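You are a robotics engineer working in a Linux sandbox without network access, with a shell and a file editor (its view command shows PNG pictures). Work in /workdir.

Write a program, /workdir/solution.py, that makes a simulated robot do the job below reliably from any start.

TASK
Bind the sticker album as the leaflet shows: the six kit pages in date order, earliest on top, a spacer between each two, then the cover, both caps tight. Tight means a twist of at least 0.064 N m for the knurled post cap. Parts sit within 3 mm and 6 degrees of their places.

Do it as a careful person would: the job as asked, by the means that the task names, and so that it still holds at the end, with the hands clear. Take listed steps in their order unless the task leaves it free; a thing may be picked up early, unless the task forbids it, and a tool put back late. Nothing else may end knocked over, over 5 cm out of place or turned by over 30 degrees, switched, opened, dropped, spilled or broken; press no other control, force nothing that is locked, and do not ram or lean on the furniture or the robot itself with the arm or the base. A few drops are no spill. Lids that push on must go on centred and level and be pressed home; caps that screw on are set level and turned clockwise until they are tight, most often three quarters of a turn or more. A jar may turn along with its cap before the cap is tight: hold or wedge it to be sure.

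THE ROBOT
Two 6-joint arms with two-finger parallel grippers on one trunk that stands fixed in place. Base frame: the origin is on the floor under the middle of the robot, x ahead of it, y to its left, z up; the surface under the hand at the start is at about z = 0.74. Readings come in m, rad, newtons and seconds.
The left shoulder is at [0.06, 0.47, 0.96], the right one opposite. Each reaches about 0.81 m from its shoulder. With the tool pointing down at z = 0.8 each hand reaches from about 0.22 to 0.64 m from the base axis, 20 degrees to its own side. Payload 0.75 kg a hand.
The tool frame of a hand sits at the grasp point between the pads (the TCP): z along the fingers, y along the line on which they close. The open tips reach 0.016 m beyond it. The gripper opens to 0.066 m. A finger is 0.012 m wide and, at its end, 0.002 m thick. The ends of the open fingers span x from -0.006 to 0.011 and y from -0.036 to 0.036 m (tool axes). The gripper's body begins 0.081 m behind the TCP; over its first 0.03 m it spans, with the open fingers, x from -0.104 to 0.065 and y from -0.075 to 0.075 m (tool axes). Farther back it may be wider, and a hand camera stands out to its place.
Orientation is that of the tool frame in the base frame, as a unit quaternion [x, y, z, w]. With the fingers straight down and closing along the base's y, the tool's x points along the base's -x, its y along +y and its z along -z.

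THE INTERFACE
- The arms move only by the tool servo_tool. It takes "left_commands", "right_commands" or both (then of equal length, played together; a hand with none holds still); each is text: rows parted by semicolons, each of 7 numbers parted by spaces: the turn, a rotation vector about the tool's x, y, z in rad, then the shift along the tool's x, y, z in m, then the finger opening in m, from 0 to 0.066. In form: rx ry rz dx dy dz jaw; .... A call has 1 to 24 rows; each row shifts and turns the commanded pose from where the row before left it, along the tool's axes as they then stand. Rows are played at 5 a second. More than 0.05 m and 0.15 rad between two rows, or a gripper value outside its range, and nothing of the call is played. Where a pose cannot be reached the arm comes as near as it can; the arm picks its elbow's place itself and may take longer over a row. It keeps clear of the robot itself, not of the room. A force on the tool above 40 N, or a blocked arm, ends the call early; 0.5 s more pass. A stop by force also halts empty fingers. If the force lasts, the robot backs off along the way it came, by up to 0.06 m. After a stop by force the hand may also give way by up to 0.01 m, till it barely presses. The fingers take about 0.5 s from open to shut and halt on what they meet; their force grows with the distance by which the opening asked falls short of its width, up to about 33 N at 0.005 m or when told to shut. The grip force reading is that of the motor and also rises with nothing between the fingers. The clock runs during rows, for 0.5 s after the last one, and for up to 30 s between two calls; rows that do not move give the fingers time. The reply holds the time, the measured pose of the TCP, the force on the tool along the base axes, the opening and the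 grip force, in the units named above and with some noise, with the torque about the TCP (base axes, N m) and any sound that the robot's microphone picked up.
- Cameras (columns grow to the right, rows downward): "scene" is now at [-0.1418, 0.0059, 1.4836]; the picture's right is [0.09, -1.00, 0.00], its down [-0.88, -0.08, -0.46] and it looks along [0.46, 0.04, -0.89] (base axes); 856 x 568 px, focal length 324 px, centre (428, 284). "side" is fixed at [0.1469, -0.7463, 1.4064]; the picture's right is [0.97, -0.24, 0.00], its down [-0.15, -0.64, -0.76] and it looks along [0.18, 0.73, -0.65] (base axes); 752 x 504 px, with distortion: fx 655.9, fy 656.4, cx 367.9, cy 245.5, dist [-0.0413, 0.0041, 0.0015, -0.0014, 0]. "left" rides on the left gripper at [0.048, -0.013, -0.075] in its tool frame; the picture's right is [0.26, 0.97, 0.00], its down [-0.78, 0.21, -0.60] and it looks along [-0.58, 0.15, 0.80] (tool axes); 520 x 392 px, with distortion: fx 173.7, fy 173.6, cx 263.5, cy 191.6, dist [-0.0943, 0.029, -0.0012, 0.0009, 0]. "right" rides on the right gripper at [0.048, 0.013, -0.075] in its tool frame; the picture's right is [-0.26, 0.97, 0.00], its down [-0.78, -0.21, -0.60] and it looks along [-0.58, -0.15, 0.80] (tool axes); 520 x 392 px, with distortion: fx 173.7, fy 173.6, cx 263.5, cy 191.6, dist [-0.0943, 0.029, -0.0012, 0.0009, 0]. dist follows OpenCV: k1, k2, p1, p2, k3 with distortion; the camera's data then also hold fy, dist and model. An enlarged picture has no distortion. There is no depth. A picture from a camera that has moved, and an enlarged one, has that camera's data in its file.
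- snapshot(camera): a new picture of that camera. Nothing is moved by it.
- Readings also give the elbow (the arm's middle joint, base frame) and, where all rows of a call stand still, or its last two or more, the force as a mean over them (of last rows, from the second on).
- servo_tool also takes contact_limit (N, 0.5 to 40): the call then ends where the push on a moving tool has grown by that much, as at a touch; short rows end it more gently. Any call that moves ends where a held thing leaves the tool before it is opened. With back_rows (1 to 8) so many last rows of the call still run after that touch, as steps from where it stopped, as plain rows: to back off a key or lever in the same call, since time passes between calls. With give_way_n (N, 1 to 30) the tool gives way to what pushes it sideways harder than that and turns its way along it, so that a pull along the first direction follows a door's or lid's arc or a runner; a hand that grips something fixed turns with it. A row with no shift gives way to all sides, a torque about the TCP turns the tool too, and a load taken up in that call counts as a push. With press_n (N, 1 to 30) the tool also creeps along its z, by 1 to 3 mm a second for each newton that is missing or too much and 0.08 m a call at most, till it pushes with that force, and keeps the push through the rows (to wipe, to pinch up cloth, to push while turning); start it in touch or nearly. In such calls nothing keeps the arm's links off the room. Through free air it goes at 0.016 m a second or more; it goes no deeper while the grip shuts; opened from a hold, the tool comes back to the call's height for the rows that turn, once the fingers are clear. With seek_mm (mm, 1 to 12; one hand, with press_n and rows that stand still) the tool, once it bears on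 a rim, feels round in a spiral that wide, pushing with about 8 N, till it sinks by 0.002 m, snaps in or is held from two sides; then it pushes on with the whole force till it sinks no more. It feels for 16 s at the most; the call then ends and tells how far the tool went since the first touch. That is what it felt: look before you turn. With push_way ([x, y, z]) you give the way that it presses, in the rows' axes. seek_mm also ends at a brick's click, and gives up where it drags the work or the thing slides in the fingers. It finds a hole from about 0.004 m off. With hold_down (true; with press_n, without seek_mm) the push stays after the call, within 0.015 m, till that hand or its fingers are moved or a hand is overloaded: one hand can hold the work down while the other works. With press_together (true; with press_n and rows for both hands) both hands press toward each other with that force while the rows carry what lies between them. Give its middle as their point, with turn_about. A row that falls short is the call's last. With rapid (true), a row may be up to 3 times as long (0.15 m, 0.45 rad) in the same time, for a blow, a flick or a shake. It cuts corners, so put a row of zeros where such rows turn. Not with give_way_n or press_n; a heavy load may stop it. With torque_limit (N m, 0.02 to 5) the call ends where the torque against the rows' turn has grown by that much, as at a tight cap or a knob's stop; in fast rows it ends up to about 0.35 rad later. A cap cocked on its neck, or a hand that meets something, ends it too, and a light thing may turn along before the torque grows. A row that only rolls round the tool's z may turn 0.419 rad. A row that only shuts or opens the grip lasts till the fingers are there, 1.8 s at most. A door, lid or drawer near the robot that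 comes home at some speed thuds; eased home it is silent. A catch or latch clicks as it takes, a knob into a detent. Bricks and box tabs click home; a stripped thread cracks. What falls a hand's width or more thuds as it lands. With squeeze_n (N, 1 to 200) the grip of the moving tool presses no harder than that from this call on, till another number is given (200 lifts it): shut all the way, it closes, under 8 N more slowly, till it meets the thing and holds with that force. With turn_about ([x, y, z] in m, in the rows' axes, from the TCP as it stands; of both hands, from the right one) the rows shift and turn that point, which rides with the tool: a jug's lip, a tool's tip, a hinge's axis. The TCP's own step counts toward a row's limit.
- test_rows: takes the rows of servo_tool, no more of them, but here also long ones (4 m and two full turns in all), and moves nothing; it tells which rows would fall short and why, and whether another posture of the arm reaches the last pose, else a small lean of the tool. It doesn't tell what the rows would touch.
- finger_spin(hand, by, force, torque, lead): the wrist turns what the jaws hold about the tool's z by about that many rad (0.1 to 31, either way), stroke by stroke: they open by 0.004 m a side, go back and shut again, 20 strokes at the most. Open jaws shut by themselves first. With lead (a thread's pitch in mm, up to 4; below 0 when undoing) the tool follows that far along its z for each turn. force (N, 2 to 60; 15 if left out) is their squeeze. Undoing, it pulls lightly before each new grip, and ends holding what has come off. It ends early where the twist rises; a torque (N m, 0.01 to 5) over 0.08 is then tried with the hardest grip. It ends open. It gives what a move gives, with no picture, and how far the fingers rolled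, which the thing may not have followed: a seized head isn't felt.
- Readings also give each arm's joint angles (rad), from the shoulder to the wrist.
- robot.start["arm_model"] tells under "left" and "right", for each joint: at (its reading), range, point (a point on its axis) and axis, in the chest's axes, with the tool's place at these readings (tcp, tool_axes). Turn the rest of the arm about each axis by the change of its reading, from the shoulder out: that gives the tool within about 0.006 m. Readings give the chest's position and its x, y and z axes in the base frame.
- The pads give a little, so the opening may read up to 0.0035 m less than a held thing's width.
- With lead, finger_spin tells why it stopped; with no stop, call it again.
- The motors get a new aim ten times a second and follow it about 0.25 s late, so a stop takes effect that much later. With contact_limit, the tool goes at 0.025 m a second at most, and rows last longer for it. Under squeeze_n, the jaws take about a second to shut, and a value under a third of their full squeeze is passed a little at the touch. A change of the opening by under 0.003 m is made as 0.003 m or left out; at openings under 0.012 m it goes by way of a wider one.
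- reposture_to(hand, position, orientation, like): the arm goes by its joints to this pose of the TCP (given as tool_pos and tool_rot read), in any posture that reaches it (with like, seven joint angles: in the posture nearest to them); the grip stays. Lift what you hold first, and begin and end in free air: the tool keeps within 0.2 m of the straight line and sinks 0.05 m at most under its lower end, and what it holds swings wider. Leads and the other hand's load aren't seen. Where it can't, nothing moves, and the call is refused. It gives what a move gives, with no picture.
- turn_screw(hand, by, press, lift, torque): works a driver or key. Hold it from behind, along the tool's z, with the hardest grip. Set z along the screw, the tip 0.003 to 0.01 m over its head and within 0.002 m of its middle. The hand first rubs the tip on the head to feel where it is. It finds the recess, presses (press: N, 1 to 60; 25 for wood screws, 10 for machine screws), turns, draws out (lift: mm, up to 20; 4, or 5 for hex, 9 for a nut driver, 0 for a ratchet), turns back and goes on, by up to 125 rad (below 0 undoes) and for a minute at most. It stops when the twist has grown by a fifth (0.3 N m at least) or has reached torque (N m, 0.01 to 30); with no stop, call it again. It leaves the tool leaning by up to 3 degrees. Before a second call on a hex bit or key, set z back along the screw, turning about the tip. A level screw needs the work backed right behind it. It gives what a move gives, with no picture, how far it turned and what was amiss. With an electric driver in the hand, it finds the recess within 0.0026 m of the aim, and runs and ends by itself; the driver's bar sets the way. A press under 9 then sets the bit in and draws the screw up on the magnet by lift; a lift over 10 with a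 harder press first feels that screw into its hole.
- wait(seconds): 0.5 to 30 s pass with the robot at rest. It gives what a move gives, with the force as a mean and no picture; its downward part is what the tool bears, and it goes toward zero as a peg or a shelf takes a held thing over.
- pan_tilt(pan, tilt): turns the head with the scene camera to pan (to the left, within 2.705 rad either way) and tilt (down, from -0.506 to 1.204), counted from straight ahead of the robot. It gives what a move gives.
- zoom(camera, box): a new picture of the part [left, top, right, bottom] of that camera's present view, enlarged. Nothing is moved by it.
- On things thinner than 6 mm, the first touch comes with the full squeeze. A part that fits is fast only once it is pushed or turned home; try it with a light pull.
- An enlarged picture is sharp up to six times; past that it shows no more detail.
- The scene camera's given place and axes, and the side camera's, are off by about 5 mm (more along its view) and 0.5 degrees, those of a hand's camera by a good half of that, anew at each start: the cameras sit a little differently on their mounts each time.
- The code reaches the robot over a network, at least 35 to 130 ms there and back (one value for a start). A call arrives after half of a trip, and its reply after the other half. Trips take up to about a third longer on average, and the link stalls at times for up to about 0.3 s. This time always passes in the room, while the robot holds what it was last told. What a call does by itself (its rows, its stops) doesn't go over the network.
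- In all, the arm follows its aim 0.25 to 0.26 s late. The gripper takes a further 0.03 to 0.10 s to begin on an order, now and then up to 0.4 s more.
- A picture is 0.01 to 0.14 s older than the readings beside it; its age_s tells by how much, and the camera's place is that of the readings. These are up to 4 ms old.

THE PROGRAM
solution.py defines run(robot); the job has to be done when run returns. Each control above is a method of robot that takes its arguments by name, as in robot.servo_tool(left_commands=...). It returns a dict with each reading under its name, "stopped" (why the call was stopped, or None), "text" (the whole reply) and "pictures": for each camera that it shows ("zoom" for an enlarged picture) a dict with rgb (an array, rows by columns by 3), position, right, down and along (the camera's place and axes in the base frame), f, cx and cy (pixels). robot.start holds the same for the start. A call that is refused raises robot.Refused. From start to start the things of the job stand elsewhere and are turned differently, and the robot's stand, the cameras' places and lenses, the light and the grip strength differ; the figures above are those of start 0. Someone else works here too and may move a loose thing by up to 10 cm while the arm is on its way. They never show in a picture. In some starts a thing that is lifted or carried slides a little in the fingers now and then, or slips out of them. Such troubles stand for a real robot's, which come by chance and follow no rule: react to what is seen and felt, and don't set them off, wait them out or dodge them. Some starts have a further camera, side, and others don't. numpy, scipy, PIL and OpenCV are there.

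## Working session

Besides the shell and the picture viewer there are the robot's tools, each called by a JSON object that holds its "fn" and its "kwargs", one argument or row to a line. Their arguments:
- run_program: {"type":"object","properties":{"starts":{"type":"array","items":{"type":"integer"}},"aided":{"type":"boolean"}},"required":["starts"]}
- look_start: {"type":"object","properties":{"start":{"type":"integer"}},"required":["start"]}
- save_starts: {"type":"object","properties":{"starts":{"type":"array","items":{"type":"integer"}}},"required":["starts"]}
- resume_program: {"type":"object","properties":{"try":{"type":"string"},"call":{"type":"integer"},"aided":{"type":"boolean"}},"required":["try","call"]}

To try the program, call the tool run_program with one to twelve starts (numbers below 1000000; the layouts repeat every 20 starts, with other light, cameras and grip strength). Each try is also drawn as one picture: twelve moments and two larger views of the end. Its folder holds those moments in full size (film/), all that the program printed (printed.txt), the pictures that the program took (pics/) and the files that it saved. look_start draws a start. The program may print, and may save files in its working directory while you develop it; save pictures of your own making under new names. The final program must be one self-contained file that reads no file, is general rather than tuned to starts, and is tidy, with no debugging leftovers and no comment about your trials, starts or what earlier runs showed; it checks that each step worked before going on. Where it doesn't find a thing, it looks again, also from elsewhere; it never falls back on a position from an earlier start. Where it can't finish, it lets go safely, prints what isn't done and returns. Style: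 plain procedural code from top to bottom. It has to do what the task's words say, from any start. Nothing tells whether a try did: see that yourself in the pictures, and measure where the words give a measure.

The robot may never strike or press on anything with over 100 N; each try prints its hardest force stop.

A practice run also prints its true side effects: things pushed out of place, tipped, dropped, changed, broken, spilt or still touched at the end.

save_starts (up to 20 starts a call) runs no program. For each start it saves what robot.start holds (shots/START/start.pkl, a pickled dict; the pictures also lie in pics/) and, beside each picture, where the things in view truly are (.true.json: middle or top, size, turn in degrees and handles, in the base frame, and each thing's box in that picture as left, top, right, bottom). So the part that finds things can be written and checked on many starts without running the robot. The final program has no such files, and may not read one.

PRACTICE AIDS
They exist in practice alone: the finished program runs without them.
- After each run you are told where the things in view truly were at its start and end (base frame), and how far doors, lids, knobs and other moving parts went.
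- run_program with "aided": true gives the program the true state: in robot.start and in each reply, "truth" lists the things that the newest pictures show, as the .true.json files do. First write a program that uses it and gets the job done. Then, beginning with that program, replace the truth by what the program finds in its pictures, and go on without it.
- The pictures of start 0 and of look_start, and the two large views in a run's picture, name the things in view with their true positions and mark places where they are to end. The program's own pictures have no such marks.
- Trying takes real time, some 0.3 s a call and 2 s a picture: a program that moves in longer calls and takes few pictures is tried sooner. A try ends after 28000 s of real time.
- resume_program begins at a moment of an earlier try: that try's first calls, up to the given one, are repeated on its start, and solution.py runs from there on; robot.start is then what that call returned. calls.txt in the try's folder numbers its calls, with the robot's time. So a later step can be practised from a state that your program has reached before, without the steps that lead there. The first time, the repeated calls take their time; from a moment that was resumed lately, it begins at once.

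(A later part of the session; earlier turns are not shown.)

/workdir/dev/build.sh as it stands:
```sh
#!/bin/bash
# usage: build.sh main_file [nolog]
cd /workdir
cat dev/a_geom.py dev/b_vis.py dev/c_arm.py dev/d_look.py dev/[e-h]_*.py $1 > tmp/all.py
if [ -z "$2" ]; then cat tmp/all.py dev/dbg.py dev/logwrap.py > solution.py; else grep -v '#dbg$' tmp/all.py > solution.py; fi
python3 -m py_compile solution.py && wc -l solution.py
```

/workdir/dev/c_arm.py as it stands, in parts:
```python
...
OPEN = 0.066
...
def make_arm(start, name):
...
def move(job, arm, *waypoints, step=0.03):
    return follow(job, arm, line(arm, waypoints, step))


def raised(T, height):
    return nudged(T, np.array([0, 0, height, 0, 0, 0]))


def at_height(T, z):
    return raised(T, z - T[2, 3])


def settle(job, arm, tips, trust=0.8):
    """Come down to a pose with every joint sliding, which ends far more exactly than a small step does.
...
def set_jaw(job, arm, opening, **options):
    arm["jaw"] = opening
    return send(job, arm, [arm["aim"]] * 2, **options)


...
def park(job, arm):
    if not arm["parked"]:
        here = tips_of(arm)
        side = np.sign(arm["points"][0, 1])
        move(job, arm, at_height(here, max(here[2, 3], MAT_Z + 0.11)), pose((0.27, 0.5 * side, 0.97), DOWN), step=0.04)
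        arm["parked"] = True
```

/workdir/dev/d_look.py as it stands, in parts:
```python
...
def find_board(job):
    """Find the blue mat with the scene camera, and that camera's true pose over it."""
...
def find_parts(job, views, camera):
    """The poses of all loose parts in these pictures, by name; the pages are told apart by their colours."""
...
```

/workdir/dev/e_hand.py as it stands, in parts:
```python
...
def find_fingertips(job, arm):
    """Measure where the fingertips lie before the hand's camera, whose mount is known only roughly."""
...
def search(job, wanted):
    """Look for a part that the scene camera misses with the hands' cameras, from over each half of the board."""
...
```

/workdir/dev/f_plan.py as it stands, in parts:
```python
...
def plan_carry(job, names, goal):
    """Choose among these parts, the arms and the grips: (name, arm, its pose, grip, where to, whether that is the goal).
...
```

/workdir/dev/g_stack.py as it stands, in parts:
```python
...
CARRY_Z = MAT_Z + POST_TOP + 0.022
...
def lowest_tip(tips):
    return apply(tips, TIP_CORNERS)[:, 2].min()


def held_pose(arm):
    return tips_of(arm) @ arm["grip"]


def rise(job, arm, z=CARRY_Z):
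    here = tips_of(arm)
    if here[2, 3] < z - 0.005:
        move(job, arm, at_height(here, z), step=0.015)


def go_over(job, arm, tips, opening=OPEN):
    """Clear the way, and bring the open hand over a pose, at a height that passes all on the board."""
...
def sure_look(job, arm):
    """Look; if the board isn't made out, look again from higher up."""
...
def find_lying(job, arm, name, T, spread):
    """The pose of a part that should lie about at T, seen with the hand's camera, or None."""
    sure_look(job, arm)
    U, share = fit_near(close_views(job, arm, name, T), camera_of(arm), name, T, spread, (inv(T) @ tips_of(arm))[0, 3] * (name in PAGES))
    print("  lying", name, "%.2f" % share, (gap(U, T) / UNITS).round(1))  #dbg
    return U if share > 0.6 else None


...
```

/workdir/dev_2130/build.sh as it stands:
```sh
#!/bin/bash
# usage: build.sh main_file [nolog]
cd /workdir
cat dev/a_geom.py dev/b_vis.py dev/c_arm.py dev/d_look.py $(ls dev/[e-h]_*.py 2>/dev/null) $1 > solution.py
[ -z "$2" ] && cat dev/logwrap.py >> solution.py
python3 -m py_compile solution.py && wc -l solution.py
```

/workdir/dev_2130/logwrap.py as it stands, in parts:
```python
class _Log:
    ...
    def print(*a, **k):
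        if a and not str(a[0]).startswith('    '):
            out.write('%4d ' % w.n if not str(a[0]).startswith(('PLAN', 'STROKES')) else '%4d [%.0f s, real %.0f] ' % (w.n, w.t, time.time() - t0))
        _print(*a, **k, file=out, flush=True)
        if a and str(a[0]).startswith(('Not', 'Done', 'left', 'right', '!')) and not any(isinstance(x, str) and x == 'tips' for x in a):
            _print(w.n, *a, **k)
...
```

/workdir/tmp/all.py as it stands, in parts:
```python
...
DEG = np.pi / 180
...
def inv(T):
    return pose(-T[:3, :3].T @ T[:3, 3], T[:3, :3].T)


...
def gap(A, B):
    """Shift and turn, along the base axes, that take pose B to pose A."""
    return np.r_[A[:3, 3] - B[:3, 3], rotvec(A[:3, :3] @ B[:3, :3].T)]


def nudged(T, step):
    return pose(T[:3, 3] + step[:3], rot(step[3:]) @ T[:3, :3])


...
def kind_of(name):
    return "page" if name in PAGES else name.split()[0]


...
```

```bash
cd /workdir && cat > dev/exp14.py <<'E'


def run(robot):
    job = {"robot": robot, "arms": [make_arm(robot.start, name) for name in ("left", "right")],
           "bound": {}, "parts": {}, "risers": [], "wide": {}}
    for arm in job["arms"]:
        park(job, arm)
        find_fingertips(job, arm)
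        arm["misses"] = {"take": 0, "thread": 0}
    views = find_board(job)
    job["parts"] = find_parts(job, views, job["scene"])
    for names, goal in ((["cap 0"], raised(job["back"], 0.03)), (["spacer 0"], job["back"]), (["cover"], job["back"])):
        name, arm, T, grip, target, direct = plan_carry(job, names, goal)
        go_over(job, arm, T @ grip)
        sure_look(job, arm)
        tips = T @ grip
        settle(job, arm, raised(tips, tips[2, 3] + 0.013 - lowest_tip(tips)))
        find_lying(job, arm, name, T, (0.004, 0.004, 0.003, 2 * DEG, 2 * DEG, 3 * DEG))
    rise(job, arm)
E
dev/build.sh dev/exp14.py
```

```text
1587 solution.py
```

{"fn": "run_program", "kwargs": {
  "starts": [101,202,303,404,505,607,709,811,912,1013,1116,1217],
  "aided": true
}}

```text
start 101: the program ran to its end; ended at 55 s after 41 calls; force stops 0; side effects: none; picture: runs/031_start101/film.png
truly, at the start (base frame, m): green winter kit page middle [0.441, 0.15, 0.759], turned -90.0 degrees; spacer strip middle [0.29, 0.23, 0.758], turned -90.0 degrees; purple moon kit page middle [0.441, -0.29, 0.759], turned -90.0 degrees; spacer strip middle [0.29, 0.14, 0.758], turned -90.0 degrees; orange pumpkin kit page middle [0.441, -0.026, 0.759], turned -90.0 degrees; spacer strip middle [0.29, 0.05, 0.758], turned -90.0 degrees; brown acorn kit page middle [0.441, 0.238, 0.759], turned -90.0 degrees; spacer strip middle [0.29, -0.28, 0.758], turned -90.0 degrees; blue school kit page middle [0.441, -0.378, 0.759], turned -90.0 degrees; spacer strip middle [0.29, -0.37, 0.758], turned -90.0 degrees; red apple kit page middle [0.441, 0.062, 0.759], turned -90.0 degrees; album front cover middle [0.447, -0.202, 0.757], turned -90.0 degrees; knurled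 post cap middle [0.285, -0.079, 0.756], turned 90.0 degrees; knurled post cap middle [0.285, -0.149, 0.756], turned 90.0 degrees; album board middle [0.39, -0.07, 0.748], turned -90.0 degrees; album back cover middle [0.44, -0.114, 0.769], turned -90.0 degrees
truly, at the end (base frame, m): green winter kit page middle [0.441, 0.15, 0.759], turned -90.0 degrees; spacer strip middle [0.29, 0.23, 0.758], turned -90.0 degrees; purple moon kit page middle [0.441, -0.29, 0.759], turned -90.0 degrees; spacer strip middle [0.29, 0.14, 0.758], turned -90.0 degrees; orange pumpkin kit page middle [0.441, -0.026, 0.759], turned -90.0 degrees; spacer strip middle [0.29, 0.05, 0.758], turned -90.0 degrees; brown acorn kit page middle [0.441, 0.238, 0.759], turned -90.0 degrees; spacer strip middle [0.29, -0.28, 0.758], turned -90.0 degrees; blue school kit page middle [0.441, -0.378, 0.759], turned -90.0 degrees; spacer strip middle [0.29, -0.37, 0.758], turned -90.0 degrees; red apple kit page middle [0.441, 0.062, 0.759], turned -90.0 degrees; album front cover middle [0.447, -0.202, 0.757], turned -90.0 degrees; knurled post cap middle [0.285, -0.079, 0.756], turned 90.0 degrees; knurled post cap middle [0.285, -0.149, 0.756], turned 90.0 degrees; album back cover middle [0.44, -0.114, 0.769], turned -90.0 degrees; album board middle [0.39, -0.07, 0.748], turned -90.0 degrees

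start 202: the program ran to its end; ended at 62 s after 41 calls; force stops 0; side effects: none; picture: runs/031_start202/film.png
truly, at the start (base frame, m): green winter kit page middle [0.491, 0.3, 0.759], turned -90.0 degrees; spacer strip middle [0.34, 0.38, 0.758], turned -90.0 degrees; purple moon kit page middle [0.491, -0.14, 0.759], turned -90.0 degrees; spacer strip middle [0.34, 0.29, 0.758], turned -90.0 degrees; orange pumpkin kit page middle [0.491, 0.124, 0.759], turned -90.0 degrees; spacer strip middle [0.34, 0.2, 0.758], turned -90.0 degrees; brown acorn kit page middle [0.491, 0.388, 0.759], turned -90.0 degrees; spacer strip middle [0.34, -0.13, 0.758], turned -90.0 degrees; blue school kit page middle [0.491, -0.228, 0.759], turned -90.0 degrees; spacer strip middle [0.34, -0.22, 0.758], turned -90.0 degrees; red apple kit page middle [0.491, 0.212, 0.759], turned -90.0 degrees; album front cover middle [0.497, -0.052, 0.757], turned -90.0 degrees; knurled post cap middle [0.335, 0.071, 0.756], turned 90.0 degrees; knurled post cap middle [0.335, 0.015, 0.756], turned -111.0 degrees; album board middle [0.44, 0.08, 0.748], turned -90.0 degrees; album back cover middle [0.49, 0.036, 0.769], turned -90.0 degrees
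truly, at the end (base frame, m): green winter kit page middle [0.491, 0.3, 0.759], turned -90.0 degrees; spacer strip middle [0.34, 0.38, 0.758], turned -90.0 degrees; purple moon kit page middle [0.491, -0.14, 0.759], turned -90.0 degrees; spacer strip middle [0.34, 0.29, 0.758], turned -90.0 degrees; orange pumpkin kit page middle [0.491, 0.124, 0.759], turned -90.0 degrees; spacer strip middle [0.34, 0.2, 0.758], turned -90.0 degrees; brown acorn kit page middle [0.491, 0.388, 0.759], turned -90.0 degrees; spacer strip middle [0.34, -0.13, 0.758], turned -90.0 degrees; blue school kit page middle [0.491, -0.228, 0.759], turned -90.0 degrees; spacer strip middle [0.34, -0.22, 0.758], turned -90.0 degrees; red apple kit page middle [0.491, 0.212, 0.759], turned -90.0 degrees; album front cover middle [0.497, -0.052, 0.757], turned -90.0 degrees; knurled post cap middle [0.335, 0.071, 0.756], turned 90.0 degrees; knurled post cap middle [0.335, 0.015, 0.756], turned -111.0 degrees; album back cover middle [0.49, 0.036, 0.769], turned -90.0 degrees; album board middle [0.44, 0.08, 0.748], turned -90.0 degrees

start 303: the program ran to its end; ended at 60 s after 41 calls; force stops 0; side effects: none; picture: runs/031_start303/film.png
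truly, at the start (base frame, m): green winter kit page middle [0.441, 0.3, 0.759], turned -90.0 degrees; spacer strip middle [0.29, 0.38, 0.758], turned -90.0 degrees; purple moon kit page middle [0.441, -0.14, 0.759], turned -90.0 degrees; spacer strip middle [0.29, 0.29, 0.758], turned -90.0 degrees; orange pumpkin kit page middle [0.441, 0.124, 0.759], turned -90.0 degrees; spacer strip middle [0.29, 0.2, 0.758], turned -90.0 degrees; brown acorn kit page middle [0.441, 0.388, 0.759], turned -90.0 degrees; spacer strip middle [0.29, -0.13, 0.758], turned -90.0 degrees; blue school kit page middle [0.441, -0.228, 0.759], turned -90.0 degrees; spacer strip middle [0.29, -0.22, 0.758], turned -90.0 degrees; red apple kit page middle [0.441, 0.212, 0.759], turned -90.0 degrees; album front cover middle [0.447, -0.052, 0.757], turned -90.0 degrees; knurled post cap middle [0.285, 0.071, 0.756], turned 90.0 degrees; knurled post cap middle [0.285, 0.001, 0.756], turned 90.0 degrees; album board middle [0.39, 0.08, 0.748], turned -90.0 degrees; album back cover middle [0.44, 0.036, 0.769], turned -90.0 degrees
truly, at the end (base frame, m): green winter kit page middle [0.441, 0.3, 0.759], turned -90.0 degrees; spacer strip middle [0.29, 0.38, 0.758], turned -90.0 degrees; purple moon kit page middle [0.441, -0.14, 0.759], turned -90.0 degrees; spacer strip middle [0.29, 0.29, 0.758], turned -90.0 degrees; orange pumpkin kit page middle [0.441, 0.124, 0.759], turned -90.0 degrees; spacer strip middle [0.29, 0.2, 0.758], turned -90.0 degrees; brown acorn kit page middle [0.441, 0.388, 0.759], turned -90.0 degrees; spacer strip middle [0.29, -0.13, 0.758], turned -90.0 degrees; blue school kit page middle [0.441, -0.228, 0.759], turned -90.0 degrees; spacer strip middle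 [0.29, -0.22, 0.758], turned -90.0 degrees; red apple kit page middle [0.441, 0.212, 0.759], turned -90.0 degrees; album front cover middle [0.447, -0.052, 0.757], turned -90.0 degrees; knurled post cap middle [0.285, 0.071, 0.756], turned 90.0 degrees; knurled post cap middle [0.285, 0.001, 0.756], turned 90.0 degrees; album back cover middle [0.44, 0.036, 0.769], turned -90.0 degrees; album board middle [0.39, 0.08, 0.748], turned -90.0 degrees

start 404: the program ran to its end; ended at 58 s after 41 calls; force stops 0; side effects: none; picture: runs/031_start404/film.png
truly, at the start (base frame, m): green winter kit page middle [0.441, 0.2, 0.759], turned -90.0 degrees; spacer strip middle [0.29, 0.28, 0.758], turned -90.0 degrees; purple moon kit page middle [0.441, -0.24, 0.759], turned -90.0 degrees; spacer strip middle [0.29, 0.19, 0.758], turned -90.0 degrees; orange pumpkin kit page middle [0.441, 0.024, 0.759], turned -90.0 degrees; spacer strip middle [0.29, 0.1, 0.758], turned -90.0 degrees; brown acorn kit page middle [0.441, 0.288, 0.759], turned -90.0 degrees; spacer strip middle [0.29, -0.23, 0.758], turned -90.0 degrees; blue school kit page middle [0.441, -0.328, 0.759], turned -90.0 degrees; spacer strip middle [0.29, -0.32, 0.758], turned -90.0 degrees; red apple kit page middle [0.441, 0.112, 0.759], turned -90.0 degrees; album front cover middle [0.447, -0.152, 0.757], turned -90.0 degrees; knurled post cap middle [0.285, -0.029, 0.756], turned 90.0 degrees; knurled post cap middle [0.285, -0.099, 0.756], turned 90.0 degrees; album board middle [0.39, -0.02, 0.748], turned -90.0 degrees; album back cover middle [0.44, -0.064, 0.769], turned -90.0 degrees
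truly, at the end (base frame, m): green winter kit page middle [0.441, 0.2, 0.759], turned -90.0 degrees; spacer strip middle [0.29, 0.28, 0.758], turned -90.0 degrees; purple moon kit page middle [0.441, -0.24, 0.759], turned -90.0 degrees; spacer strip middle [0.29, 0.19, 0.758], turned -90.0 degrees; orange pumpkin kit page middle [0.441, 0.024, 0.759], turned -90.0 degrees; spacer strip middle [0.29, 0.1, 0.758], turned -90.0 degrees; brown acorn kit page middle [0.441, 0.288, 0.759], turned -90.0 degrees; spacer strip middle [0.29, -0.23, 0.758], turned -90.0 degrees; blue school kit page middle [0.441, -0.328, 0.759], turned -90.0 degrees; spacer strip middle [0.29, -0.32, 0.758], turned -90.0 degrees; red apple kit page middle [0.441, 0.112, 0.759], turned -90.0 degrees; album front cover middle [0.447, -0.152, 0.757], turned -90.0 degrees; knurled post cap middle [0.285, -0.029, 0.756], turned 90.0 degrees; knurled post cap middle [0.285, -0.099, 0.756], turned 90.0 degrees; album back cover middle [0.44, -0.064, 0.769], turned -90.0 degrees; album board middle [0.39, -0.02, 0.748], turned -90.0 degrees

start 505: the program ran to its end; ended at 64 s after 41 calls; force stops 0; side effects: none; picture: runs/031_start505/film.png
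truly, at the start (base frame, m): green winter kit page middle [0.441, 0.2, 0.759], turned -90.0 degrees; spacer strip middle [0.29, 0.28, 0.758], turned -90.0 degrees; purple moon kit page middle [0.441, -0.24, 0.759], turned -90.0 degrees; spacer strip middle [0.29, 0.19, 0.758], turned -90.0 degrees; orange pumpkin kit page middle [0.441, 0.024, 0.759], turned -90.0 degrees; spacer strip middle [0.29, 0.1, 0.758], turned -90.0 degrees; brown acorn kit page middle [0.441, 0.288, 0.759], turned -90.0 degrees; spacer strip middle [0.29, -0.23, 0.758], turned -90.0 degrees; blue school kit page middle [0.441, -0.328, 0.759], turned -90.0 degrees; spacer strip middle [0.29, -0.32, 0.758], turned -90.0 degrees; red apple kit page middle [0.441, 0.112, 0.759], turned -90.0 degrees; album front cover middle [0.447, -0.152, 0.757], turned -90.0 degrees; knurled post cap middle [0.285, -0.029, 0.756], turned 90.0 degrees; knurled post cap middle [0.284, -0.107, 0.756], turned -166.0 degrees; album back cover middle [0.44, -0.064, 0.769], turned -90.0 degrees; album board middle [0.39, -0.02, 0.748], turned -90.0 degrees
truly, at the end (base frame, m): green winter kit page middle [0.441, 0.2, 0.759], turned -90.0 degrees; spacer strip middle [0.29, 0.28, 0.758], turned -90.0 degrees; purple moon kit page middle [0.441, -0.24, 0.759], turned -90.0 degrees; spacer strip middle [0.29, 0.19, 0.758], turned -90.0 degrees; orange pumpkin kit page middle [0.441, 0.024, 0.759], turned -90.0 degrees; spacer strip middle [0.29, 0.1, 0.758], turned -90.0 degrees; brown acorn kit page middle [0.441, 0.288, 0.759], turned -90.0 degrees; spacer strip middle [0.29, -0.23, 0.758], turned -90.0 degrees; blue school kit page middle [0.441, -0.328, 0.759], turned -90.0 degrees; spacer strip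 middle [0.29, -0.32, 0.758], turned -90.0 degrees; red apple kit page middle [0.441, 0.112, 0.759], turned -90.0 degrees; album front cover middle [0.447, -0.152, 0.757], turned -90.0 degrees; knurled post cap middle [0.285, -0.029, 0.756], turned 90.0 degrees; knurled post cap middle [0.284, -0.107, 0.756], turned -166.0 degrees; album back cover middle [0.44, -0.064, 0.769], turned -90.0 degrees; album board middle [0.39, -0.02, 0.748], turned -90.0 degrees

start 607: the program ran to its end; ended at 61 s after 41 calls; force stops 0; side effects: none; picture: runs/031_start607/film.png
truly, at the start (base frame, m): green winter kit page middle [0.441, 0.2, 0.759], turned -90.0 degrees; spacer strip middle [0.29, 0.28, 0.758], turned -90.0 degrees; purple moon kit page middle [0.441, -0.24, 0.759], turned -90.0 degrees; spacer strip middle [0.29, 0.19, 0.758], turned -90.0 degrees; orange pumpkin kit page middle [0.441, 0.024, 0.759], turned -90.0 degrees; spacer strip middle [0.29, 0.1, 0.758], turned -90.0 degrees; brown acorn kit page middle [0.441, 0.288, 0.759], turned -90.0 degrees; spacer strip middle [0.29, -0.23, 0.758], turned -90.0 degrees; blue school kit page middle [0.441, -0.328, 0.759], turned -90.0 degrees; spacer strip middle [0.29, -0.32, 0.758], turned -90.0 degrees; red apple kit page middle [0.441, 0.112, 0.759], turned -90.0 degrees; album front cover middle [0.447, -0.152, 0.757], turned -90.0 degrees; knurled post cap middle [0.285, -0.029, 0.756], turned 90.0 degrees; knurled post cap middle [0.284, -0.089, 0.756], turned 75.0 degrees; album back cover middle [0.44, -0.064, 0.769], turned -90.0 degrees; album board middle [0.39, -0.02, 0.748], turned -90.0 degrees
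truly, at the end (base frame, m): green winter kit page middle [0.441, 0.2, 0.759], turned -90.0 degrees; spacer strip middle [0.29, 0.28, 0.758], turned -90.0 degrees; purple moon kit page middle [0.441, -0.24, 0.759], turned -90.0 degrees; spacer strip middle [0.29, 0.19, 0.758], turned -90.0 degrees; orange pumpkin kit page middle [0.441, 0.024, 0.759], turned -90.0 degrees; spacer strip middle [0.29, 0.1, 0.758], turned -90.0 degrees; brown acorn kit page middle [0.441, 0.288, 0.759], turned -90.0 degrees; spacer strip middle [0.29, -0.23, 0.758], turned -90.0 degrees; blue school kit page middle [0.441, -0.328, 0.759], turned -90.0 degrees; spacer strip middle [0.29, -0.32, 0.758], turned -90.0 degrees; red apple kit page middle [0.441, 0.112, 0.759], turned -90.0 degrees; album front cover middle [0.447, -0.152, 0.757], turned -90.0 degrees; knurled post cap middle [0.285, -0.029, 0.756], turned 90.0 degrees; knurled post cap middle [0.284, -0.089, 0.756], turned 75.0 degrees; album back cover middle [0.44, -0.064, 0.769], turned -90.0 degrees; album board middle [0.39, -0.02, 0.748], turned -90.0 degrees

start 709: the program ran to its end; ended at 53 s after 41 calls; force stops 0; side effects: none; picture: runs/031_start709/film.png
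truly, at the start (base frame, m): green winter kit page middle [0.441, 0.15, 0.759], turned -90.0 degrees; spacer strip middle [0.29, 0.23, 0.758], turned -90.0 degrees; purple moon kit page middle [0.441, -0.29, 0.759], turned -90.0 degrees; spacer strip middle [0.29, 0.14, 0.758], turned -90.0 degrees; orange pumpkin kit page middle [0.441, -0.026, 0.759], turned -90.0 degrees; spacer strip middle [0.29, 0.05, 0.758], turned -90.0 degrees; brown acorn kit page middle [0.441, 0.238, 0.759], turned -90.0 degrees; spacer strip middle [0.29, -0.28, 0.758], turned -90.0 degrees; blue school kit page middle [0.441, -0.378, 0.759], turned -90.0 degrees; spacer strip middle [0.29, -0.37, 0.758], turned -90.0 degrees; red apple kit page middle [0.441, 0.062, 0.759], turned -90.0 degrees; album front cover middle [0.447, -0.202, 0.757], turned -90.0 degrees; knurled post cap middle [0.285, -0.079, 0.756], turned 90.0 degrees; knurled post cap middle [0.275, -0.134, 0.756], turned 108.0 degrees; album back cover middle [0.44, -0.114, 0.769], turned -90.0 degrees; album board middle [0.39, -0.07, 0.748], turned -90.0 degrees
truly, at the end (base frame, m): green winter kit page middle [0.441, 0.15, 0.759], turned -90.0 degrees; spacer strip middle [0.29, 0.23, 0.758], turned -90.0 degrees; purple moon kit page middle [0.441, -0.29, 0.759], turned -90.0 degrees; spacer strip middle [0.29, 0.14, 0.758], turned -90.0 degrees; orange pumpkin kit page middle [0.441, -0.026, 0.759], turned -90.0 degrees; spacer strip middle [0.29, 0.05, 0.758], turned -90.0 degrees; brown acorn kit page middle [0.441, 0.238, 0.759], turned -90.0 degrees; spacer strip middle [0.29, -0.28, 0.758], turned -90.0 degrees; blue school kit page middle [0.441, -0.378, 0.759], turned -90.0 degrees; spacer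 strip middle [0.29, -0.37, 0.758], turned -90.0 degrees; red apple kit page middle [0.441, 0.062, 0.759], turned -90.0 degrees; album front cover middle [0.447, -0.202, 0.757], turned -90.0 degrees; knurled post cap middle [0.285, -0.079, 0.756], turned 90.0 degrees; knurled post cap middle [0.275, -0.134, 0.756], turned 108.0 degrees; album back cover middle [0.44, -0.114, 0.769], turned -90.0 degrees; album board middle [0.39, -0.07, 0.748], turned -90.0 degrees

start 811: the program ran to its end; ended at 53 s after 41 calls; force stops 0; side effects: none; picture: runs/031_start811/film.png
truly, at the start (base frame, m): green winter kit page middle [0.491, 0.15, 0.759], turned -90.0 degrees; spacer strip middle [0.34, 0.23, 0.758], turned -90.0 degrees; purple moon kit page middle [0.491, -0.29, 0.759], turned -90.0 degrees; spacer strip middle [0.34, 0.14, 0.758], turned -90.0 degrees; orange pumpkin kit page middle [0.491, -0.026, 0.759], turned -90.0 degrees; spacer strip middle [0.34, 0.05, 0.758], turned -90.0 degrees; brown acorn kit page middle [0.491, 0.238, 0.759], turned -90.0 degrees; spacer strip middle [0.34, -0.28, 0.758], turned -90.0 degrees; blue school kit page middle [0.491, -0.378, 0.759], turned -90.0 degrees; spacer strip middle [0.34, -0.37, 0.758], turned -90.0 degrees; red apple kit page middle [0.491, 0.062, 0.759], turned -90.0 degrees; album front cover middle [0.497, -0.202, 0.757], turned -90.0 degrees; knurled post cap middle [0.335, -0.079, 0.756], turned 90.0 degrees; knurled post cap middle [0.339, -0.131, 0.756], turned -72.0 degrees; album board middle [0.44, -0.07, 0.748], turned -90.0 degrees; album back cover middle [0.49, -0.114, 0.769], turned -90.0 degrees
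truly, at the end (base frame, m): green winter kit page middle [0.491, 0.15, 0.759], turned -90.0 degrees; spacer strip middle [0.34, 0.23, 0.758], turned -90.0 degrees; purple moon kit page middle [0.491, -0.29, 0.759], turned -90.0 degrees; spacer strip middle [0.34, 0.14, 0.758], turned -90.0 degrees; orange pumpkin kit page middle [0.491, -0.026, 0.759], turned -90.0 degrees; spacer strip middle [0.34, 0.05, 0.758], turned -90.0 degrees; brown acorn kit page middle [0.491, 0.238, 0.759], turned -90.0 degrees; spacer strip middle [0.34, -0.28, 0.758], turned -90.0 degrees; blue school kit page middle [0.491, -0.378, 0.759], turned -90.0 degrees; spacer strip middle [0.34, -0.37, 0.758], turned -90.0 degrees; red apple kit page middle [0.491, 0.062, 0.759], turned -90.0 degrees; album front cover middle [0.497, -0.202, 0.757], turned -90.0 degrees; knurled post cap middle [0.335, -0.079, 0.756], turned 90.0 degrees; knurled post cap middle [0.339, -0.131, 0.756], turned -72.0 degrees; album back cover middle [0.49, -0.114, 0.769], turned -90.0 degrees; album board middle [0.44, -0.07, 0.748], turned -90.0 degrees

start 912: the program ran to its end; ended at 64 s after 41 calls; force stops 0; side effects: none; picture: runs/031_start912/film.png
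truly, at the start (base frame, m): green winter kit page middle [0.441, 0.2, 0.759], turned -90.0 degrees; spacer strip middle [0.29, 0.28, 0.758], turned -90.0 degrees; purple moon kit page middle [0.441, -0.24, 0.759], turned -90.0 degrees; spacer strip middle [0.29, 0.19, 0.758], turned -90.0 degrees; orange pumpkin kit page middle [0.441, 0.024, 0.759], turned -90.0 degrees; spacer strip middle [0.29, 0.1, 0.758], turned -90.0 degrees; brown acorn kit page middle [0.441, 0.288, 0.759], turned -90.0 degrees; spacer strip middle [0.29, -0.23, 0.758], turned -90.0 degrees; blue school kit page middle [0.441, -0.328, 0.759], turned -90.0 degrees; spacer strip middle [0.29, -0.32, 0.758], turned -90.0 degrees; red apple kit page middle [0.441, 0.112, 0.759], turned -90.0 degrees; album front cover middle [0.447, -0.152, 0.757], turned -90.0 degrees; knurled post cap middle [0.285, -0.029, 0.756], turned 90.0 degrees; knurled post cap middle [0.304, -0.086, 0.756], turned -115.0 degrees; album back cover middle [0.44, -0.064, 0.769], turned -90.0 degrees; album board middle [0.39, -0.02, 0.748], turned -90.0 degrees
truly, at the end (base frame, m): green winter kit page middle [0.441, 0.2, 0.759], turned -90.0 degrees; spacer strip middle [0.29, 0.28, 0.758], turned -90.0 degrees; purple moon kit page middle [0.441, -0.24, 0.759], turned -90.0 degrees; spacer strip middle [0.29, 0.19, 0.758], turned -90.0 degrees; orange pumpkin kit page middle [0.441, 0.024, 0.759], turned -90.0 degrees; spacer strip middle [0.29, 0.1, 0.758], turned -90.0 degrees; brown acorn kit page middle [0.441, 0.288, 0.759], turned -90.0 degrees; spacer strip middle [0.29, -0.23, 0.758], turned -90.0 degrees; blue school kit page middle [0.441, -0.328, 0.759], turned -90.0 degrees; spacer strip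 middle [0.29, -0.32, 0.758], turned -90.0 degrees; red apple kit page middle [0.441, 0.112, 0.759], turned -90.0 degrees; album front cover middle [0.447, -0.152, 0.757], turned -90.0 degrees; knurled post cap middle [0.285, -0.029, 0.756], turned 90.0 degrees; knurled post cap middle [0.304, -0.086, 0.756], turned -115.0 degrees; album back cover middle [0.44, -0.064, 0.769], turned -90.0 degrees; album board middle [0.39, -0.02, 0.748], turned -90.0 degrees

start 1013: the program ran to its end; ended at 54 s after 41 calls; force stops 0; side effects: none; picture: runs/031_start1013/film.png
truly, at the start (base frame, m): green winter kit page middle [0.441, 0.2, 0.759], turned -90.0 degrees; spacer strip middle [0.29, 0.28, 0.758], turned -90.0 degrees; purple moon kit page middle [0.441, -0.24, 0.759], turned -90.0 degrees; spacer strip middle [0.29, 0.19, 0.758], turned -90.0 degrees; orange pumpkin kit page middle [0.441, 0.024, 0.759], turned -90.0 degrees; spacer strip middle [0.29, 0.1, 0.758], turned -90.0 degrees; brown acorn kit page middle [0.441, 0.288, 0.759], turned -90.0 degrees; spacer strip middle [0.29, -0.23, 0.758], turned -90.0 degrees; blue school kit page middle [0.441, -0.328, 0.759], turned -90.0 degrees; spacer strip middle [0.29, -0.32, 0.758], turned -90.0 degrees; red apple kit page middle [0.441, 0.112, 0.759], turned -90.0 degrees; album front cover middle [0.447, -0.152, 0.757], turned -90.0 degrees; knurled post cap middle [0.282, -0.012, 0.756], turned 10.0 degrees; knurled post cap middle [0.285, -0.099, 0.756], turned 90.0 degrees; album back cover middle [0.44, -0.064, 0.769], turned -90.0 degrees; album board middle [0.39, -0.02, 0.748], turned -90.0 degrees
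truly, at the end (base frame, m): green winter kit page middle [0.441, 0.2, 0.759], turned -90.0 degrees; spacer strip middle [0.29, 0.28, 0.758], turned -90.0 degrees; purple moon kit page middle [0.441, -0.24, 0.759], turned -90.0 degrees; spacer strip middle [0.29, 0.19, 0.758], turned -90.0 degrees; orange pumpkin kit page middle [0.441, 0.024, 0.759], turned -90.0 degrees; spacer strip middle [0.29, 0.1, 0.758], turned -90.0 degrees; brown acorn kit page middle [0.441, 0.288, 0.759], turned -90.0 degrees; spacer strip middle [0.29, -0.23, 0.758], turned -90.0 degrees; blue school kit page middle [0.441, -0.328, 0.759], turned -90.0 degrees; spacer strip middle [0.29, -0.32, 0.758], turned -90.0 degrees; red apple kit page middle [0.441, 0.112, 0.759], turned -90.0 degrees; album front cover middle [0.447, -0.152, 0.757], turned -90.0 degrees; knurled post cap middle [0.282, -0.012, 0.756], turned 10.0 degrees; knurled post cap middle [0.285, -0.099, 0.756], turned 90.0 degrees; album back cover middle [0.44, -0.064, 0.769], turned -90.0 degrees; album board middle [0.39, -0.02, 0.748], turned -90.0 degrees

start 1116: the program ran to its end; ended at 57 s after 41 calls; force stops 0; side effects: none; picture: runs/031_start1116/film.png
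truly, at the start (base frame, m): green winter kit page middle [0.441, 0.15, 0.759], turned -90.0 degrees; spacer strip middle [0.29, 0.23, 0.758], turned -90.0 degrees; purple moon kit page middle [0.441, -0.29, 0.759], turned -90.0 degrees; spacer strip middle [0.29, 0.14, 0.758], turned -90.0 degrees; orange pumpkin kit page middle [0.441, -0.026, 0.759], turned -90.0 degrees; spacer strip middle [0.29, 0.05, 0.758], turned -90.0 degrees; brown acorn kit page middle [0.441, 0.238, 0.759], turned -90.0 degrees; spacer strip middle [0.29, -0.28, 0.758], turned -90.0 degrees; blue school kit page middle [0.441, -0.378, 0.759], turned -90.0 degrees; spacer strip middle [0.29, -0.37, 0.758], turned -90.0 degrees; red apple kit page middle [0.441, 0.062, 0.759], turned -90.0 degrees; album front cover middle [0.447, -0.202, 0.757], turned -90.0 degrees; knurled post cap middle [0.285, -0.079, 0.756], turned 90.0 degrees; knurled post cap middle [0.285, -0.149, 0.756], turned 90.0 degrees; album board middle [0.39, -0.07, 0.748], turned -90.0 degrees; album back cover middle [0.44, -0.114, 0.769], turned -90.0 degrees
truly, at the end (base frame, m): green winter kit page middle [0.441, 0.15, 0.759], turned -90.0 degrees; spacer strip middle [0.29, 0.23, 0.758], turned -90.0 degrees; purple moon kit page middle [0.441, -0.29, 0.759], turned -90.0 degrees; spacer strip middle [0.29, 0.14, 0.758], turned -90.0 degrees; orange pumpkin kit page middle [0.441, -0.026, 0.759], turned -90.0 degrees; spacer strip middle [0.29, 0.05, 0.758], turned -90.0 degrees; brown acorn kit page middle [0.441, 0.238, 0.759], turned -90.0 degrees; spacer strip middle [0.29, -0.28, 0.758], turned -90.0 degrees; blue school kit page middle [0.441, -0.378, 0.759], turned -90.0 degrees; spacer strip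 middle [0.29, -0.37, 0.758], turned -90.0 degrees; red apple kit page middle [0.441, 0.062, 0.759], turned -90.0 degrees; album front cover middle [0.447, -0.202, 0.757], turned -90.0 degrees; knurled post cap middle [0.285, -0.079, 0.756], turned 90.0 degrees; knurled post cap middle [0.285, -0.149, 0.756], turned 90.0 degrees; album back cover middle [0.44, -0.114, 0.769], turned -90.0 degrees; album board middle [0.39, -0.07, 0.748], turned -90.0 degrees

start 1217: the program ran to its end; ended at 52 s after 41 calls; force stops 0; side effects: none; picture: runs/031_start1217/film.png
truly, at the start (base frame, m): green winter kit page middle [0.491, 0.25, 0.759], turned -90.0 degrees; spacer strip middle [0.34, 0.33, 0.758], turned -90.0 degrees; purple moon kit page middle [0.491, -0.19, 0.759], turned -90.0 degrees; spacer strip middle [0.34, 0.24, 0.758], turned -90.0 degrees; orange pumpkin kit page middle [0.491, 0.074, 0.759], turned -90.0 degrees; spacer strip middle [0.34, 0.15, 0.758], turned -90.0 degrees; brown acorn kit page middle [0.491, 0.338, 0.759], turned -90.0 degrees; spacer strip middle [0.34, -0.18, 0.758], turned -90.0 degrees; blue school kit page middle [0.491, -0.278, 0.759], turned -90.0 degrees; spacer strip middle [0.34, -0.27, 0.758], turned -90.0 degrees; red apple kit page middle [0.491, 0.162, 0.759], turned -90.0 degrees; album front cover middle [0.497, -0.102, 0.757], turned -90.0 degrees; knurled post cap middle [0.354, 0.037, 0.756], turned -107.0 degrees; knurled post cap middle [0.335, -0.049, 0.756], turned 90.0 degrees; album board middle [0.44, 0.03, 0.748], turned -90.0 degrees; album back cover middle [0.49, -0.014, 0.769], turned -90.0 degrees
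truly, at the end (base frame, m): green winter kit page middle [0.491, 0.25, 0.759], turned -90.0 degrees; spacer strip middle [0.34, 0.33, 0.758], turned -90.0 degrees; purple moon kit page middle [0.491, -0.19, 0.759], turned -90.0 degrees; spacer strip middle [0.34, 0.24, 0.758], turned -90.0 degrees; orange pumpkin kit page middle [0.491, 0.074, 0.759], turned -90.0 degrees; spacer strip middle [0.34, 0.15, 0.758], turned -90.0 degrees; brown acorn kit page middle [0.491, 0.338, 0.759], turned -90.0 degrees; spacer strip middle [0.34, -0.18, 0.758], turned -90.0 degrees; blue school kit page middle [0.491, -0.278, 0.759], turned -90.0 degrees; spacer strip middle [0.34, -0.27, 0.758], turned -90.0 degrees; red apple kit page middle [0.491, 0.162, 0.759], turned -90.0 degrees; album front cover middle [0.497, -0.102, 0.757], turned -90.0 degrees; knurled post cap middle [0.354, 0.037, 0.756], turned -107.0 degrees; knurled post cap middle [0.335, -0.049, 0.756], turned 90.0 degrees; album back cover middle [0.49, -0.014, 0.769], turned -90.0 degrees; album board middle [0.44, 0.03, 0.748], turned -90.0 degrees
```

```bash
cd /workdir; cat > dev/sum2.py <<'E'
import sys,re,glob
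for f in sorted(glob.glob('/workdir/runs/%s_*/debug.txt'%sys.argv[1])):
    o=[f.split('/')[-2][9:]]
    for l in open(f):
        w=l.split()
        if len(w)<3: continue
        if w[2]=='tips': o.append('t'+w[3])
        elif w[2]=='score': o.append('c'+w[3][:4])
        elif w[1]=='parts':
            P=[p.strip() for p in l.split('parts')[1].split(';')]; ys={p.split()[0]:int(float(re.search(r'\[(.*?)\]',p).group(1).split()[1])) for p in P}
            o.append('n%d %s'%(len(P),'ok' if [ys.get(k) for k in 'brown green red orange cover purple blue'.split()]==[308,220,132,44,-132,-220,-308] else ys))
        elif w[1]=='look': o.append('L'+w[3])
        elif w[1]=='lying': o.append(re.sub(r'\s+',' ',' '.join(w[2:])))
        elif w[0]=='END': o.append('END')
    print(' '.join(o))
E
python3 dev/sum2.py 031
```

```text
101 t18 t18 c0.60 c0.55 n14 ok L0.78 L0.65 cap 0 1.00 [ 0.3 1.2 -0.1 0.1 0.2 0. ] L0.71 L0.64 spacer 0 0.96 [-0. 0.1 0.2 -0.2 -0.5 -0. ] L0.82 L0.65 cover 1.00 [ 0.4 -0.1 -0.4 -0.1 0.4 -0.1] END
1013 t18 t18 c0.50 c0.49 n14 ok L0.66 L0.57 cap 0 0.97 [ 0.1 0.1 -0.2 0.2 0.1 0. ] L0.71 L0.67 spacer 0 0.96 [ 0. 0. 0.1 -0.1 -0.7 -0.1] L0.79 L0.71 cover 1.00 [ 0.1 0.2 -0.2 -0. 0.3 0.3] END
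1116 t18 t18 c0.67 c0.58 n14 ok L0.69 L0.61 cap 0 1.00 [ 0.3 1.2 -0.1 0.1 0.1 0. ] L0.70 L0.62 spacer 0 0.98 [ 0. 0.1 0.2 -0.1 -0.5 -0.1] L0.76 L0.67 cover 1.00 [ 0.4 -0.1 -0.4 -0. 0.3 -0.2] END
1217 t18 t18 c0.55 c0.54 n14 ok L0.72 L0.53 cap 0 0.92 [ 0.2 -0. -0. -0. 0. 0.3] L0.72 L0.66 spacer 0 0.93 [ 0.1 0. 0.1 0. -0.6 -0.1] L0.78 L0.70 cover 1.00 [ 0.2 -0.2 -0.3 -0. 0.1 -0.2] END
202 t18 t18 c0.57 c0.56 n14 ok L0.59 L0.68 cap 0 1.00 [-1. 0.2 0. 0. 0. -0. ] L0.76 L0.68 spacer 0 0.95 [ 0. -0. 0.3 0.1 -0.5 0.1] L0.85 L0.54 cover 1.00 [-0. -0.4 -0.3 0. 0.2 -0.5] END
303 t16 t18 c0.57 c0.56 n14 ok L0.66 L0.68 cap 0 0.95 [-0.9 0. -0.2 -0. 0.1 0. ] L0.67 L0.62 spacer 0 1.00 [ 0.1 -0.1 0.1 0.1 -0.5 0.1] L0.82 L0.64 cover 1.00 [ 0. -0.1 -0.2 -0. 0.1 -0.1] END
404 t18 t18 c0.55 c0.52 n14 ok L0.72 L0.68 cap 0 1.00 [ 0.2 0.2 -0.1 0.1 0.1 0. ] L0.71 L0.59 spacer 0 0.98 [ 0.1 0. 0. -0.2 -0.5 -0.1] L0.79 L0.68 cover 1.00 [ 0.3 -0.1 -0.3 -0. 0.4 -0.1] END
505 t18 t18 c0.56 c0.56 n14 ok L0.67 L0.58 cap 0 1.00 [-0.7 1.2 -0.3 0.2 0.1 0. ] L0.73 L0.59 spacer 0 0.91 [ 0.1 -0.1 0.3 -0. -0.5 -0. ] L0.79 L0.69 cover 1.00 [ 0.1 -0. -0.2 -0. 0.3 0. ] END
607 t18 t18 c0.57 c0.56 n14 ok L0.74 L0.67 cap 0 0.95 [ 0.2 0.2 -0.1 0.1 0.2 -0. ] L0.62 L0.58 spacer 0 0.95 [ 0. -0.1 0.3 -0. -0.5 -0. ] L0.78 L0.68 cover 1.00 [ 0.3 -0.1 -0.4 -0.1 0.3 -0. ] END
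709 t18 t18 c0.55 c0.54 n14 ok L0.61 L0.46 cap 0 1.00 [ 0.3 1.2 -0.1 0.1 0.1 0. ] L0.69 L0.69 spacer 0 0.96 [-0.1 0. 0.3 0.1 -0.6 0. ] L0.78 L0.67 cover 1.00 [ 0.3 -0.1 -0.3 -0. 0.3 -0.1] END
811 t18 t18 c0.57 c0.56 n14 ok L0.67 L0.55 cap 0 1.00 [-0.9 1. 0.1 0.2 -0. 0.1] L0.59 L0.62 spacer 0 0.96 [ 0. -0. 0.1 0. -0.6 -0.2] L0.77 L0.67 cover 1.00 [ 0.3 -0.2 -0.3 -0.1 0.3 -0.3] END
912 t18 t18 c0.53 c0.52 n14 ok L0.73 L0.58 cap 0 1.00 [ 0.1 0.1 -0.3 0.2 0.2 0. ] L0.77 L0.64 spacer 0 0.96 [ 0. -0.1 0.2 0.1 -0.5 0.1] L0.78 L0.72 cover 1.00 [ 0.1 -0.2 -0.2 -0.1 0.2 -0.3] END
```

```bash
cd /workdir && cat tmp/short.py; cat > dev/exp15.py <<'E'


_steps, _thread, _dropped = steps, thread, []


def steps(job):
    return _steps(job)[:2]


def tighten(job):
    pass


def thread(job, arm, posts):
    kind = kind_of(arm["held"])
    if kind in _dropped:
        return _thread(job, arm, posts)
    _dropped.append(kind)
    share = 0.35 + 0.5 * (job["robot"].start["left_tool_pos"][0] * 997 % 1)
    here = at_height(held_pose(arm), CARRY_Z + 0.004)
    move(job, arm, here @ inv(arm["grip"]), nudged(here, share * gap(at_height(posts, CARRY_Z + 0.004), here)) @ inv(arm["grip"]))
    print("! dropping", kind, share)
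    set_jaw(job, arm, OPEN)
    set_jaw(job, arm, 0.0)
    return False
E
cat dev/main.py dev/exp15.py > tmp/m.py; dev/build.sh tmp/m.py
```

```text
_steps = steps


def steps(job):
    return _steps(job)[:6]
1667 solution.py
```

{"fn": "run_program", "kwargs": {
  "starts": [0,4,5,3],
  "aided": true
}}

```text
start 0: the program ran to its end; ended at 240 s after 156 calls; force stops 0; side effects: none; picture: runs/032_start0/film.png
truly, at the start (base frame, m): green winter kit page middle [0.441, 0.2, 0.759], turned -90.0 degrees; spacer strip middle [0.29, 0.28, 0.758], turned -90.0 degrees; purple moon kit page middle [0.441, -0.24, 0.759], turned -90.0 degrees; spacer strip middle [0.29, 0.19, 0.758], turned -90.0 degrees; orange pumpkin kit page middle [0.441, 0.024, 0.759], turned -90.0 degrees; spacer strip middle [0.29, 0.1, 0.758], turned -90.0 degrees; brown acorn kit page middle [0.441, 0.288, 0.759], turned -90.0 degrees; spacer strip middle [0.29, -0.23, 0.758], turned -90.0 degrees; blue school kit page middle [0.441, -0.328, 0.759], turned -90.0 degrees; spacer strip middle [0.29, -0.32, 0.758], turned -90.0 degrees; red apple kit page middle [0.441, 0.112, 0.759], turned -90.0 degrees; album front cover middle [0.447, -0.152, 0.757], turned -90.0 degrees; knurled post cap middle [0.285, -0.029, 0.756], turned 90.0 degrees; knurled post cap middle [0.285, -0.099, 0.756], turned 90.0 degrees; album back cover middle [0.44, -0.064, 0.769], turned -90.0 degrees; album board middle [0.39, -0.02, 0.748], turned -90.0 degrees
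truly, at the end (base frame, m): green winter kit page middle [0.441, -0.064, 0.754], turned -90.0 degrees; spacer strip middle [0.29, 0.28, 0.758], turned -90.0 degrees; purple moon kit page middle [0.441, -0.24, 0.759], turned -90.0 degrees; spacer strip middle [0.29, 0.19, 0.758], turned -90.0 degrees; orange pumpkin kit page middle [0.441, 0.024, 0.759], turned -90.0 degrees; spacer strip middle [0.29, 0.1, 0.758], turned -90.0 degrees; brown acorn kit page middle [0.441, 0.288, 0.759], turned -90.0 degrees; spacer strip middle [0.518, -0.064, 0.755], turned -90.0 degrees; blue school kit page middle [0.441, -0.328, 0.759], turned -90.0 degrees; spacer strip middle [0.29, -0.32, 0.758], turned -90.0 degrees; red apple kit page middle [0.441, 0.112, 0.759], turned -90.0 degrees; album front cover middle [0.447, -0.152, 0.757], turned -90.0 degrees; knurled post cap middle [0.285, -0.029, 0.756], turned 90.0 degrees; knurled post cap middle [0.285, -0.099, 0.756], turned 90.0 degrees
54 ! dropping page 0.45654999999999857
104 ! dropping spacer 0.45654999999999857
156 Done: the album is bound.

start 4: the program ran to its end; ended at 213 s after 148 calls; force stops 0; side effects: none; picture: runs/032_start4/film.png
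truly, at the start (base frame, m): green winter kit page middle [0.441, 0.2, 0.759], turned -90.0 degrees; spacer strip middle [0.29, 0.28, 0.758], turned -90.0 degrees; purple moon kit page middle [0.441, -0.24, 0.759], turned -90.0 degrees; spacer strip middle [0.29, 0.19, 0.758], turned -90.0 degrees; orange pumpkin kit page middle [0.441, 0.024, 0.759], turned -90.0 degrees; spacer strip middle [0.29, 0.1, 0.758], turned -90.0 degrees; brown acorn kit page middle [0.441, 0.288, 0.759], turned -90.0 degrees; spacer strip middle [0.29, -0.23, 0.758], turned -90.0 degrees; blue school kit page middle [0.441, -0.328, 0.759], turned -90.0 degrees; spacer strip middle [0.29, -0.32, 0.758], turned -90.0 degrees; red apple kit page middle [0.441, 0.112, 0.759], turned -90.0 degrees; album front cover middle [0.447, -0.152, 0.757], turned -90.0 degrees; knurled post cap middle [0.285, -0.029, 0.756], turned 90.0 degrees; knurled post cap middle [0.285, -0.099, 0.756], turned 90.0 degrees; album back cover middle [0.44, -0.064, 0.769], turned -90.0 degrees; album board middle [0.39, -0.02, 0.748], turned -90.0 degrees
truly, at the end (base frame, m): green winter kit page middle [0.441, -0.064, 0.754], turned -90.0 degrees; spacer strip middle [0.29, 0.28, 0.758], turned -90.0 degrees; purple moon kit page middle [0.441, -0.24, 0.759], turned -90.0 degrees; spacer strip middle [0.29, 0.19, 0.758], turned -90.0 degrees; orange pumpkin kit page middle [0.441, 0.024, 0.759], turned -90.0 degrees; spacer strip middle [0.29, 0.1, 0.758], turned -90.0 degrees; brown acorn kit page middle [0.441, 0.288, 0.759], turned -90.0 degrees; spacer strip middle [0.519, -0.064, 0.755], turned -90.0 degrees; blue school kit page middle [0.441, -0.328, 0.759], turned -90.0 degrees; spacer strip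 middle [0.29, -0.32, 0.758], turned -90.0 degrees; red apple kit page middle [0.442, 0.107, 0.759], turned -90.0 degrees; album front cover middle [0.448, -0.148, 0.757], turned -82.0 degrees; knurled post cap middle [0.285, -0.029, 0.756], turned 90.0 degrees; knurled post cap middle [0.285, -0.099, 0.756], turned 90.0 degrees
32 ! dropping page 0.37899999999999634
101 ! dropping spacer 0.37899999999999634
148 Done: the album is bound.

start 5: the program ran to its end; ended at 256 s after 175 calls; force stops 0; side effects: none; picture: runs/032_start5/film.png
truly, at the start (base frame, m): green winter kit page middle [0.441, 0.2, 0.759], turned -90.0 degrees; spacer strip middle [0.29, 0.28, 0.758], turned -90.0 degrees; purple moon kit page middle [0.441, -0.24, 0.759], turned -90.0 degrees; spacer strip middle [0.29, 0.19, 0.758], turned -90.0 degrees; orange pumpkin kit page middle [0.441, 0.024, 0.759], turned -90.0 degrees; spacer strip middle [0.29, 0.1, 0.758], turned -90.0 degrees; brown acorn kit page middle [0.441, 0.288, 0.759], turned -90.0 degrees; spacer strip middle [0.29, -0.23, 0.758], turned -90.0 degrees; blue school kit page middle [0.441, -0.328, 0.759], turned -90.0 degrees; spacer strip middle [0.29, -0.32, 0.758], turned -90.0 degrees; red apple kit page middle [0.441, 0.112, 0.759], turned -90.0 degrees; album front cover middle [0.447, -0.152, 0.757], turned -90.0 degrees; knurled post cap middle [0.285, -0.029, 0.756], turned 90.0 degrees; knurled post cap middle [0.284, -0.107, 0.756], turned -166.0 degrees; album back cover middle [0.44, -0.064, 0.769], turned -90.0 degrees; album board middle [0.39, -0.02, 0.748], turned -90.0 degrees
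truly, at the end (base frame, m): green winter kit page middle [0.441, -0.064, 0.754], turned -90.0 degrees; spacer strip middle [0.29, 0.28, 0.758], turned -90.0 degrees; purple moon kit page middle [0.441, -0.24, 0.759], turned -90.0 degrees; spacer strip middle [0.29, 0.19, 0.758], turned -90.0 degrees; orange pumpkin kit page middle [0.441, 0.027, 0.759], turned -91.0 degrees; spacer strip middle [0.29, 0.1, 0.758], turned -90.0 degrees; brown acorn kit page middle [0.441, 0.288, 0.759], turned -90.0 degrees; spacer strip middle [0.519, -0.063, 0.755], turned -90.0 degrees; blue school kit page middle [0.441, -0.328, 0.759], turned -90.0 degrees; spacer strip middle [0.29, -0.32, 0.758], turned -90.0 degrees; red apple kit page middle [0.441, 0.113, 0.759], turned -90.0 degrees; album front cover middle [0.445, -0.157, 0.757], turned -86.0 degrees; knurled post cap middle [0.285, -0.029, 0.756], turned 90.0 degrees; knurled post cap middle [0.284, -0.107, 0.756], turned -166.0 degrees
33 ! dropping page 0.5236000000000217
107 ! dropping spacer 0.5236000000000217
175 Done: the album is bound.

start 3: the program ran to its end; ended at 824 s after 510 calls; force stops 0; side effects: none; picture: runs/032_start3/film.png
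truly, at the start (base frame, m): green winter kit page middle [0.441, 0.3, 0.759], turned -90.0 degrees; spacer strip middle [0.29, 0.38, 0.758], turned -90.0 degrees; purple moon kit page middle [0.441, -0.14, 0.759], turned -90.0 degrees; spacer strip middle [0.29, 0.29, 0.758], turned -90.0 degrees; orange pumpkin kit page middle [0.441, 0.124, 0.759], turned -90.0 degrees; spacer strip middle [0.29, 0.2, 0.758], turned -90.0 degrees; brown acorn kit page middle [0.441, 0.388, 0.759], turned -90.0 degrees; spacer strip middle [0.29, -0.13, 0.758], turned -90.0 degrees; blue school kit page middle [0.441, -0.228, 0.759], turned -90.0 degrees; spacer strip middle [0.29, -0.22, 0.758], turned -90.0 degrees; red apple kit page middle [0.441, 0.212, 0.759], turned -90.0 degrees; album front cover middle [0.447, -0.052, 0.757], turned -90.0 degrees; knurled post cap middle [0.285, 0.071, 0.756], turned 90.0 degrees; knurled post cap middle [0.285, 0.001, 0.756], turned 90.0 degrees; album back cover middle [0.44, 0.036, 0.769], turned -90.0 degrees; album board middle [0.39, 0.08, 0.748], turned -90.0 degrees
truly, at the end (base frame, m): green winter kit page middle [0.44, 0.036, 0.754], turned -90.0 degrees; spacer strip middle [0.518, 0.036, 0.76], turned -90.0 degrees; purple moon kit page middle [0.441, -0.14, 0.759], turned -90.0 degrees; spacer strip middle [0.518, 0.036, 0.758], turned -90.0 degrees; orange pumpkin kit page middle [0.441, 0.124, 0.759], turned -90.0 degrees; spacer strip middle [0.518, 0.037, 0.755], turned -90.0 degrees; brown acorn kit page middle [0.441, 0.388, 0.759], turned -90.0 degrees; spacer strip middle [0.518, 0.036, 0.766], turned -89.0 degrees; blue school kit page middle [0.441, -0.228, 0.759], turned -90.0 degrees; spacer strip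 middle [0.518, 0.036, 0.763], turned -89.0 degrees; red apple kit page middle [0.441, 0.212, 0.759], turned -90.0 degrees; album front cover middle [0.447, -0.052, 0.757], turned -90.0 degrees; knurled post cap middle [0.285, 0.071, 0.756], turned 90.0 degrees; knurled post cap middle [0.285, 0.001, 0.756], turned 90.0 degrees
30 ! dropping page 0.48505000000000675
94 ! dropping spacer 0.48505000000000675
510 Not done: the spacer could not be put on the posts
```

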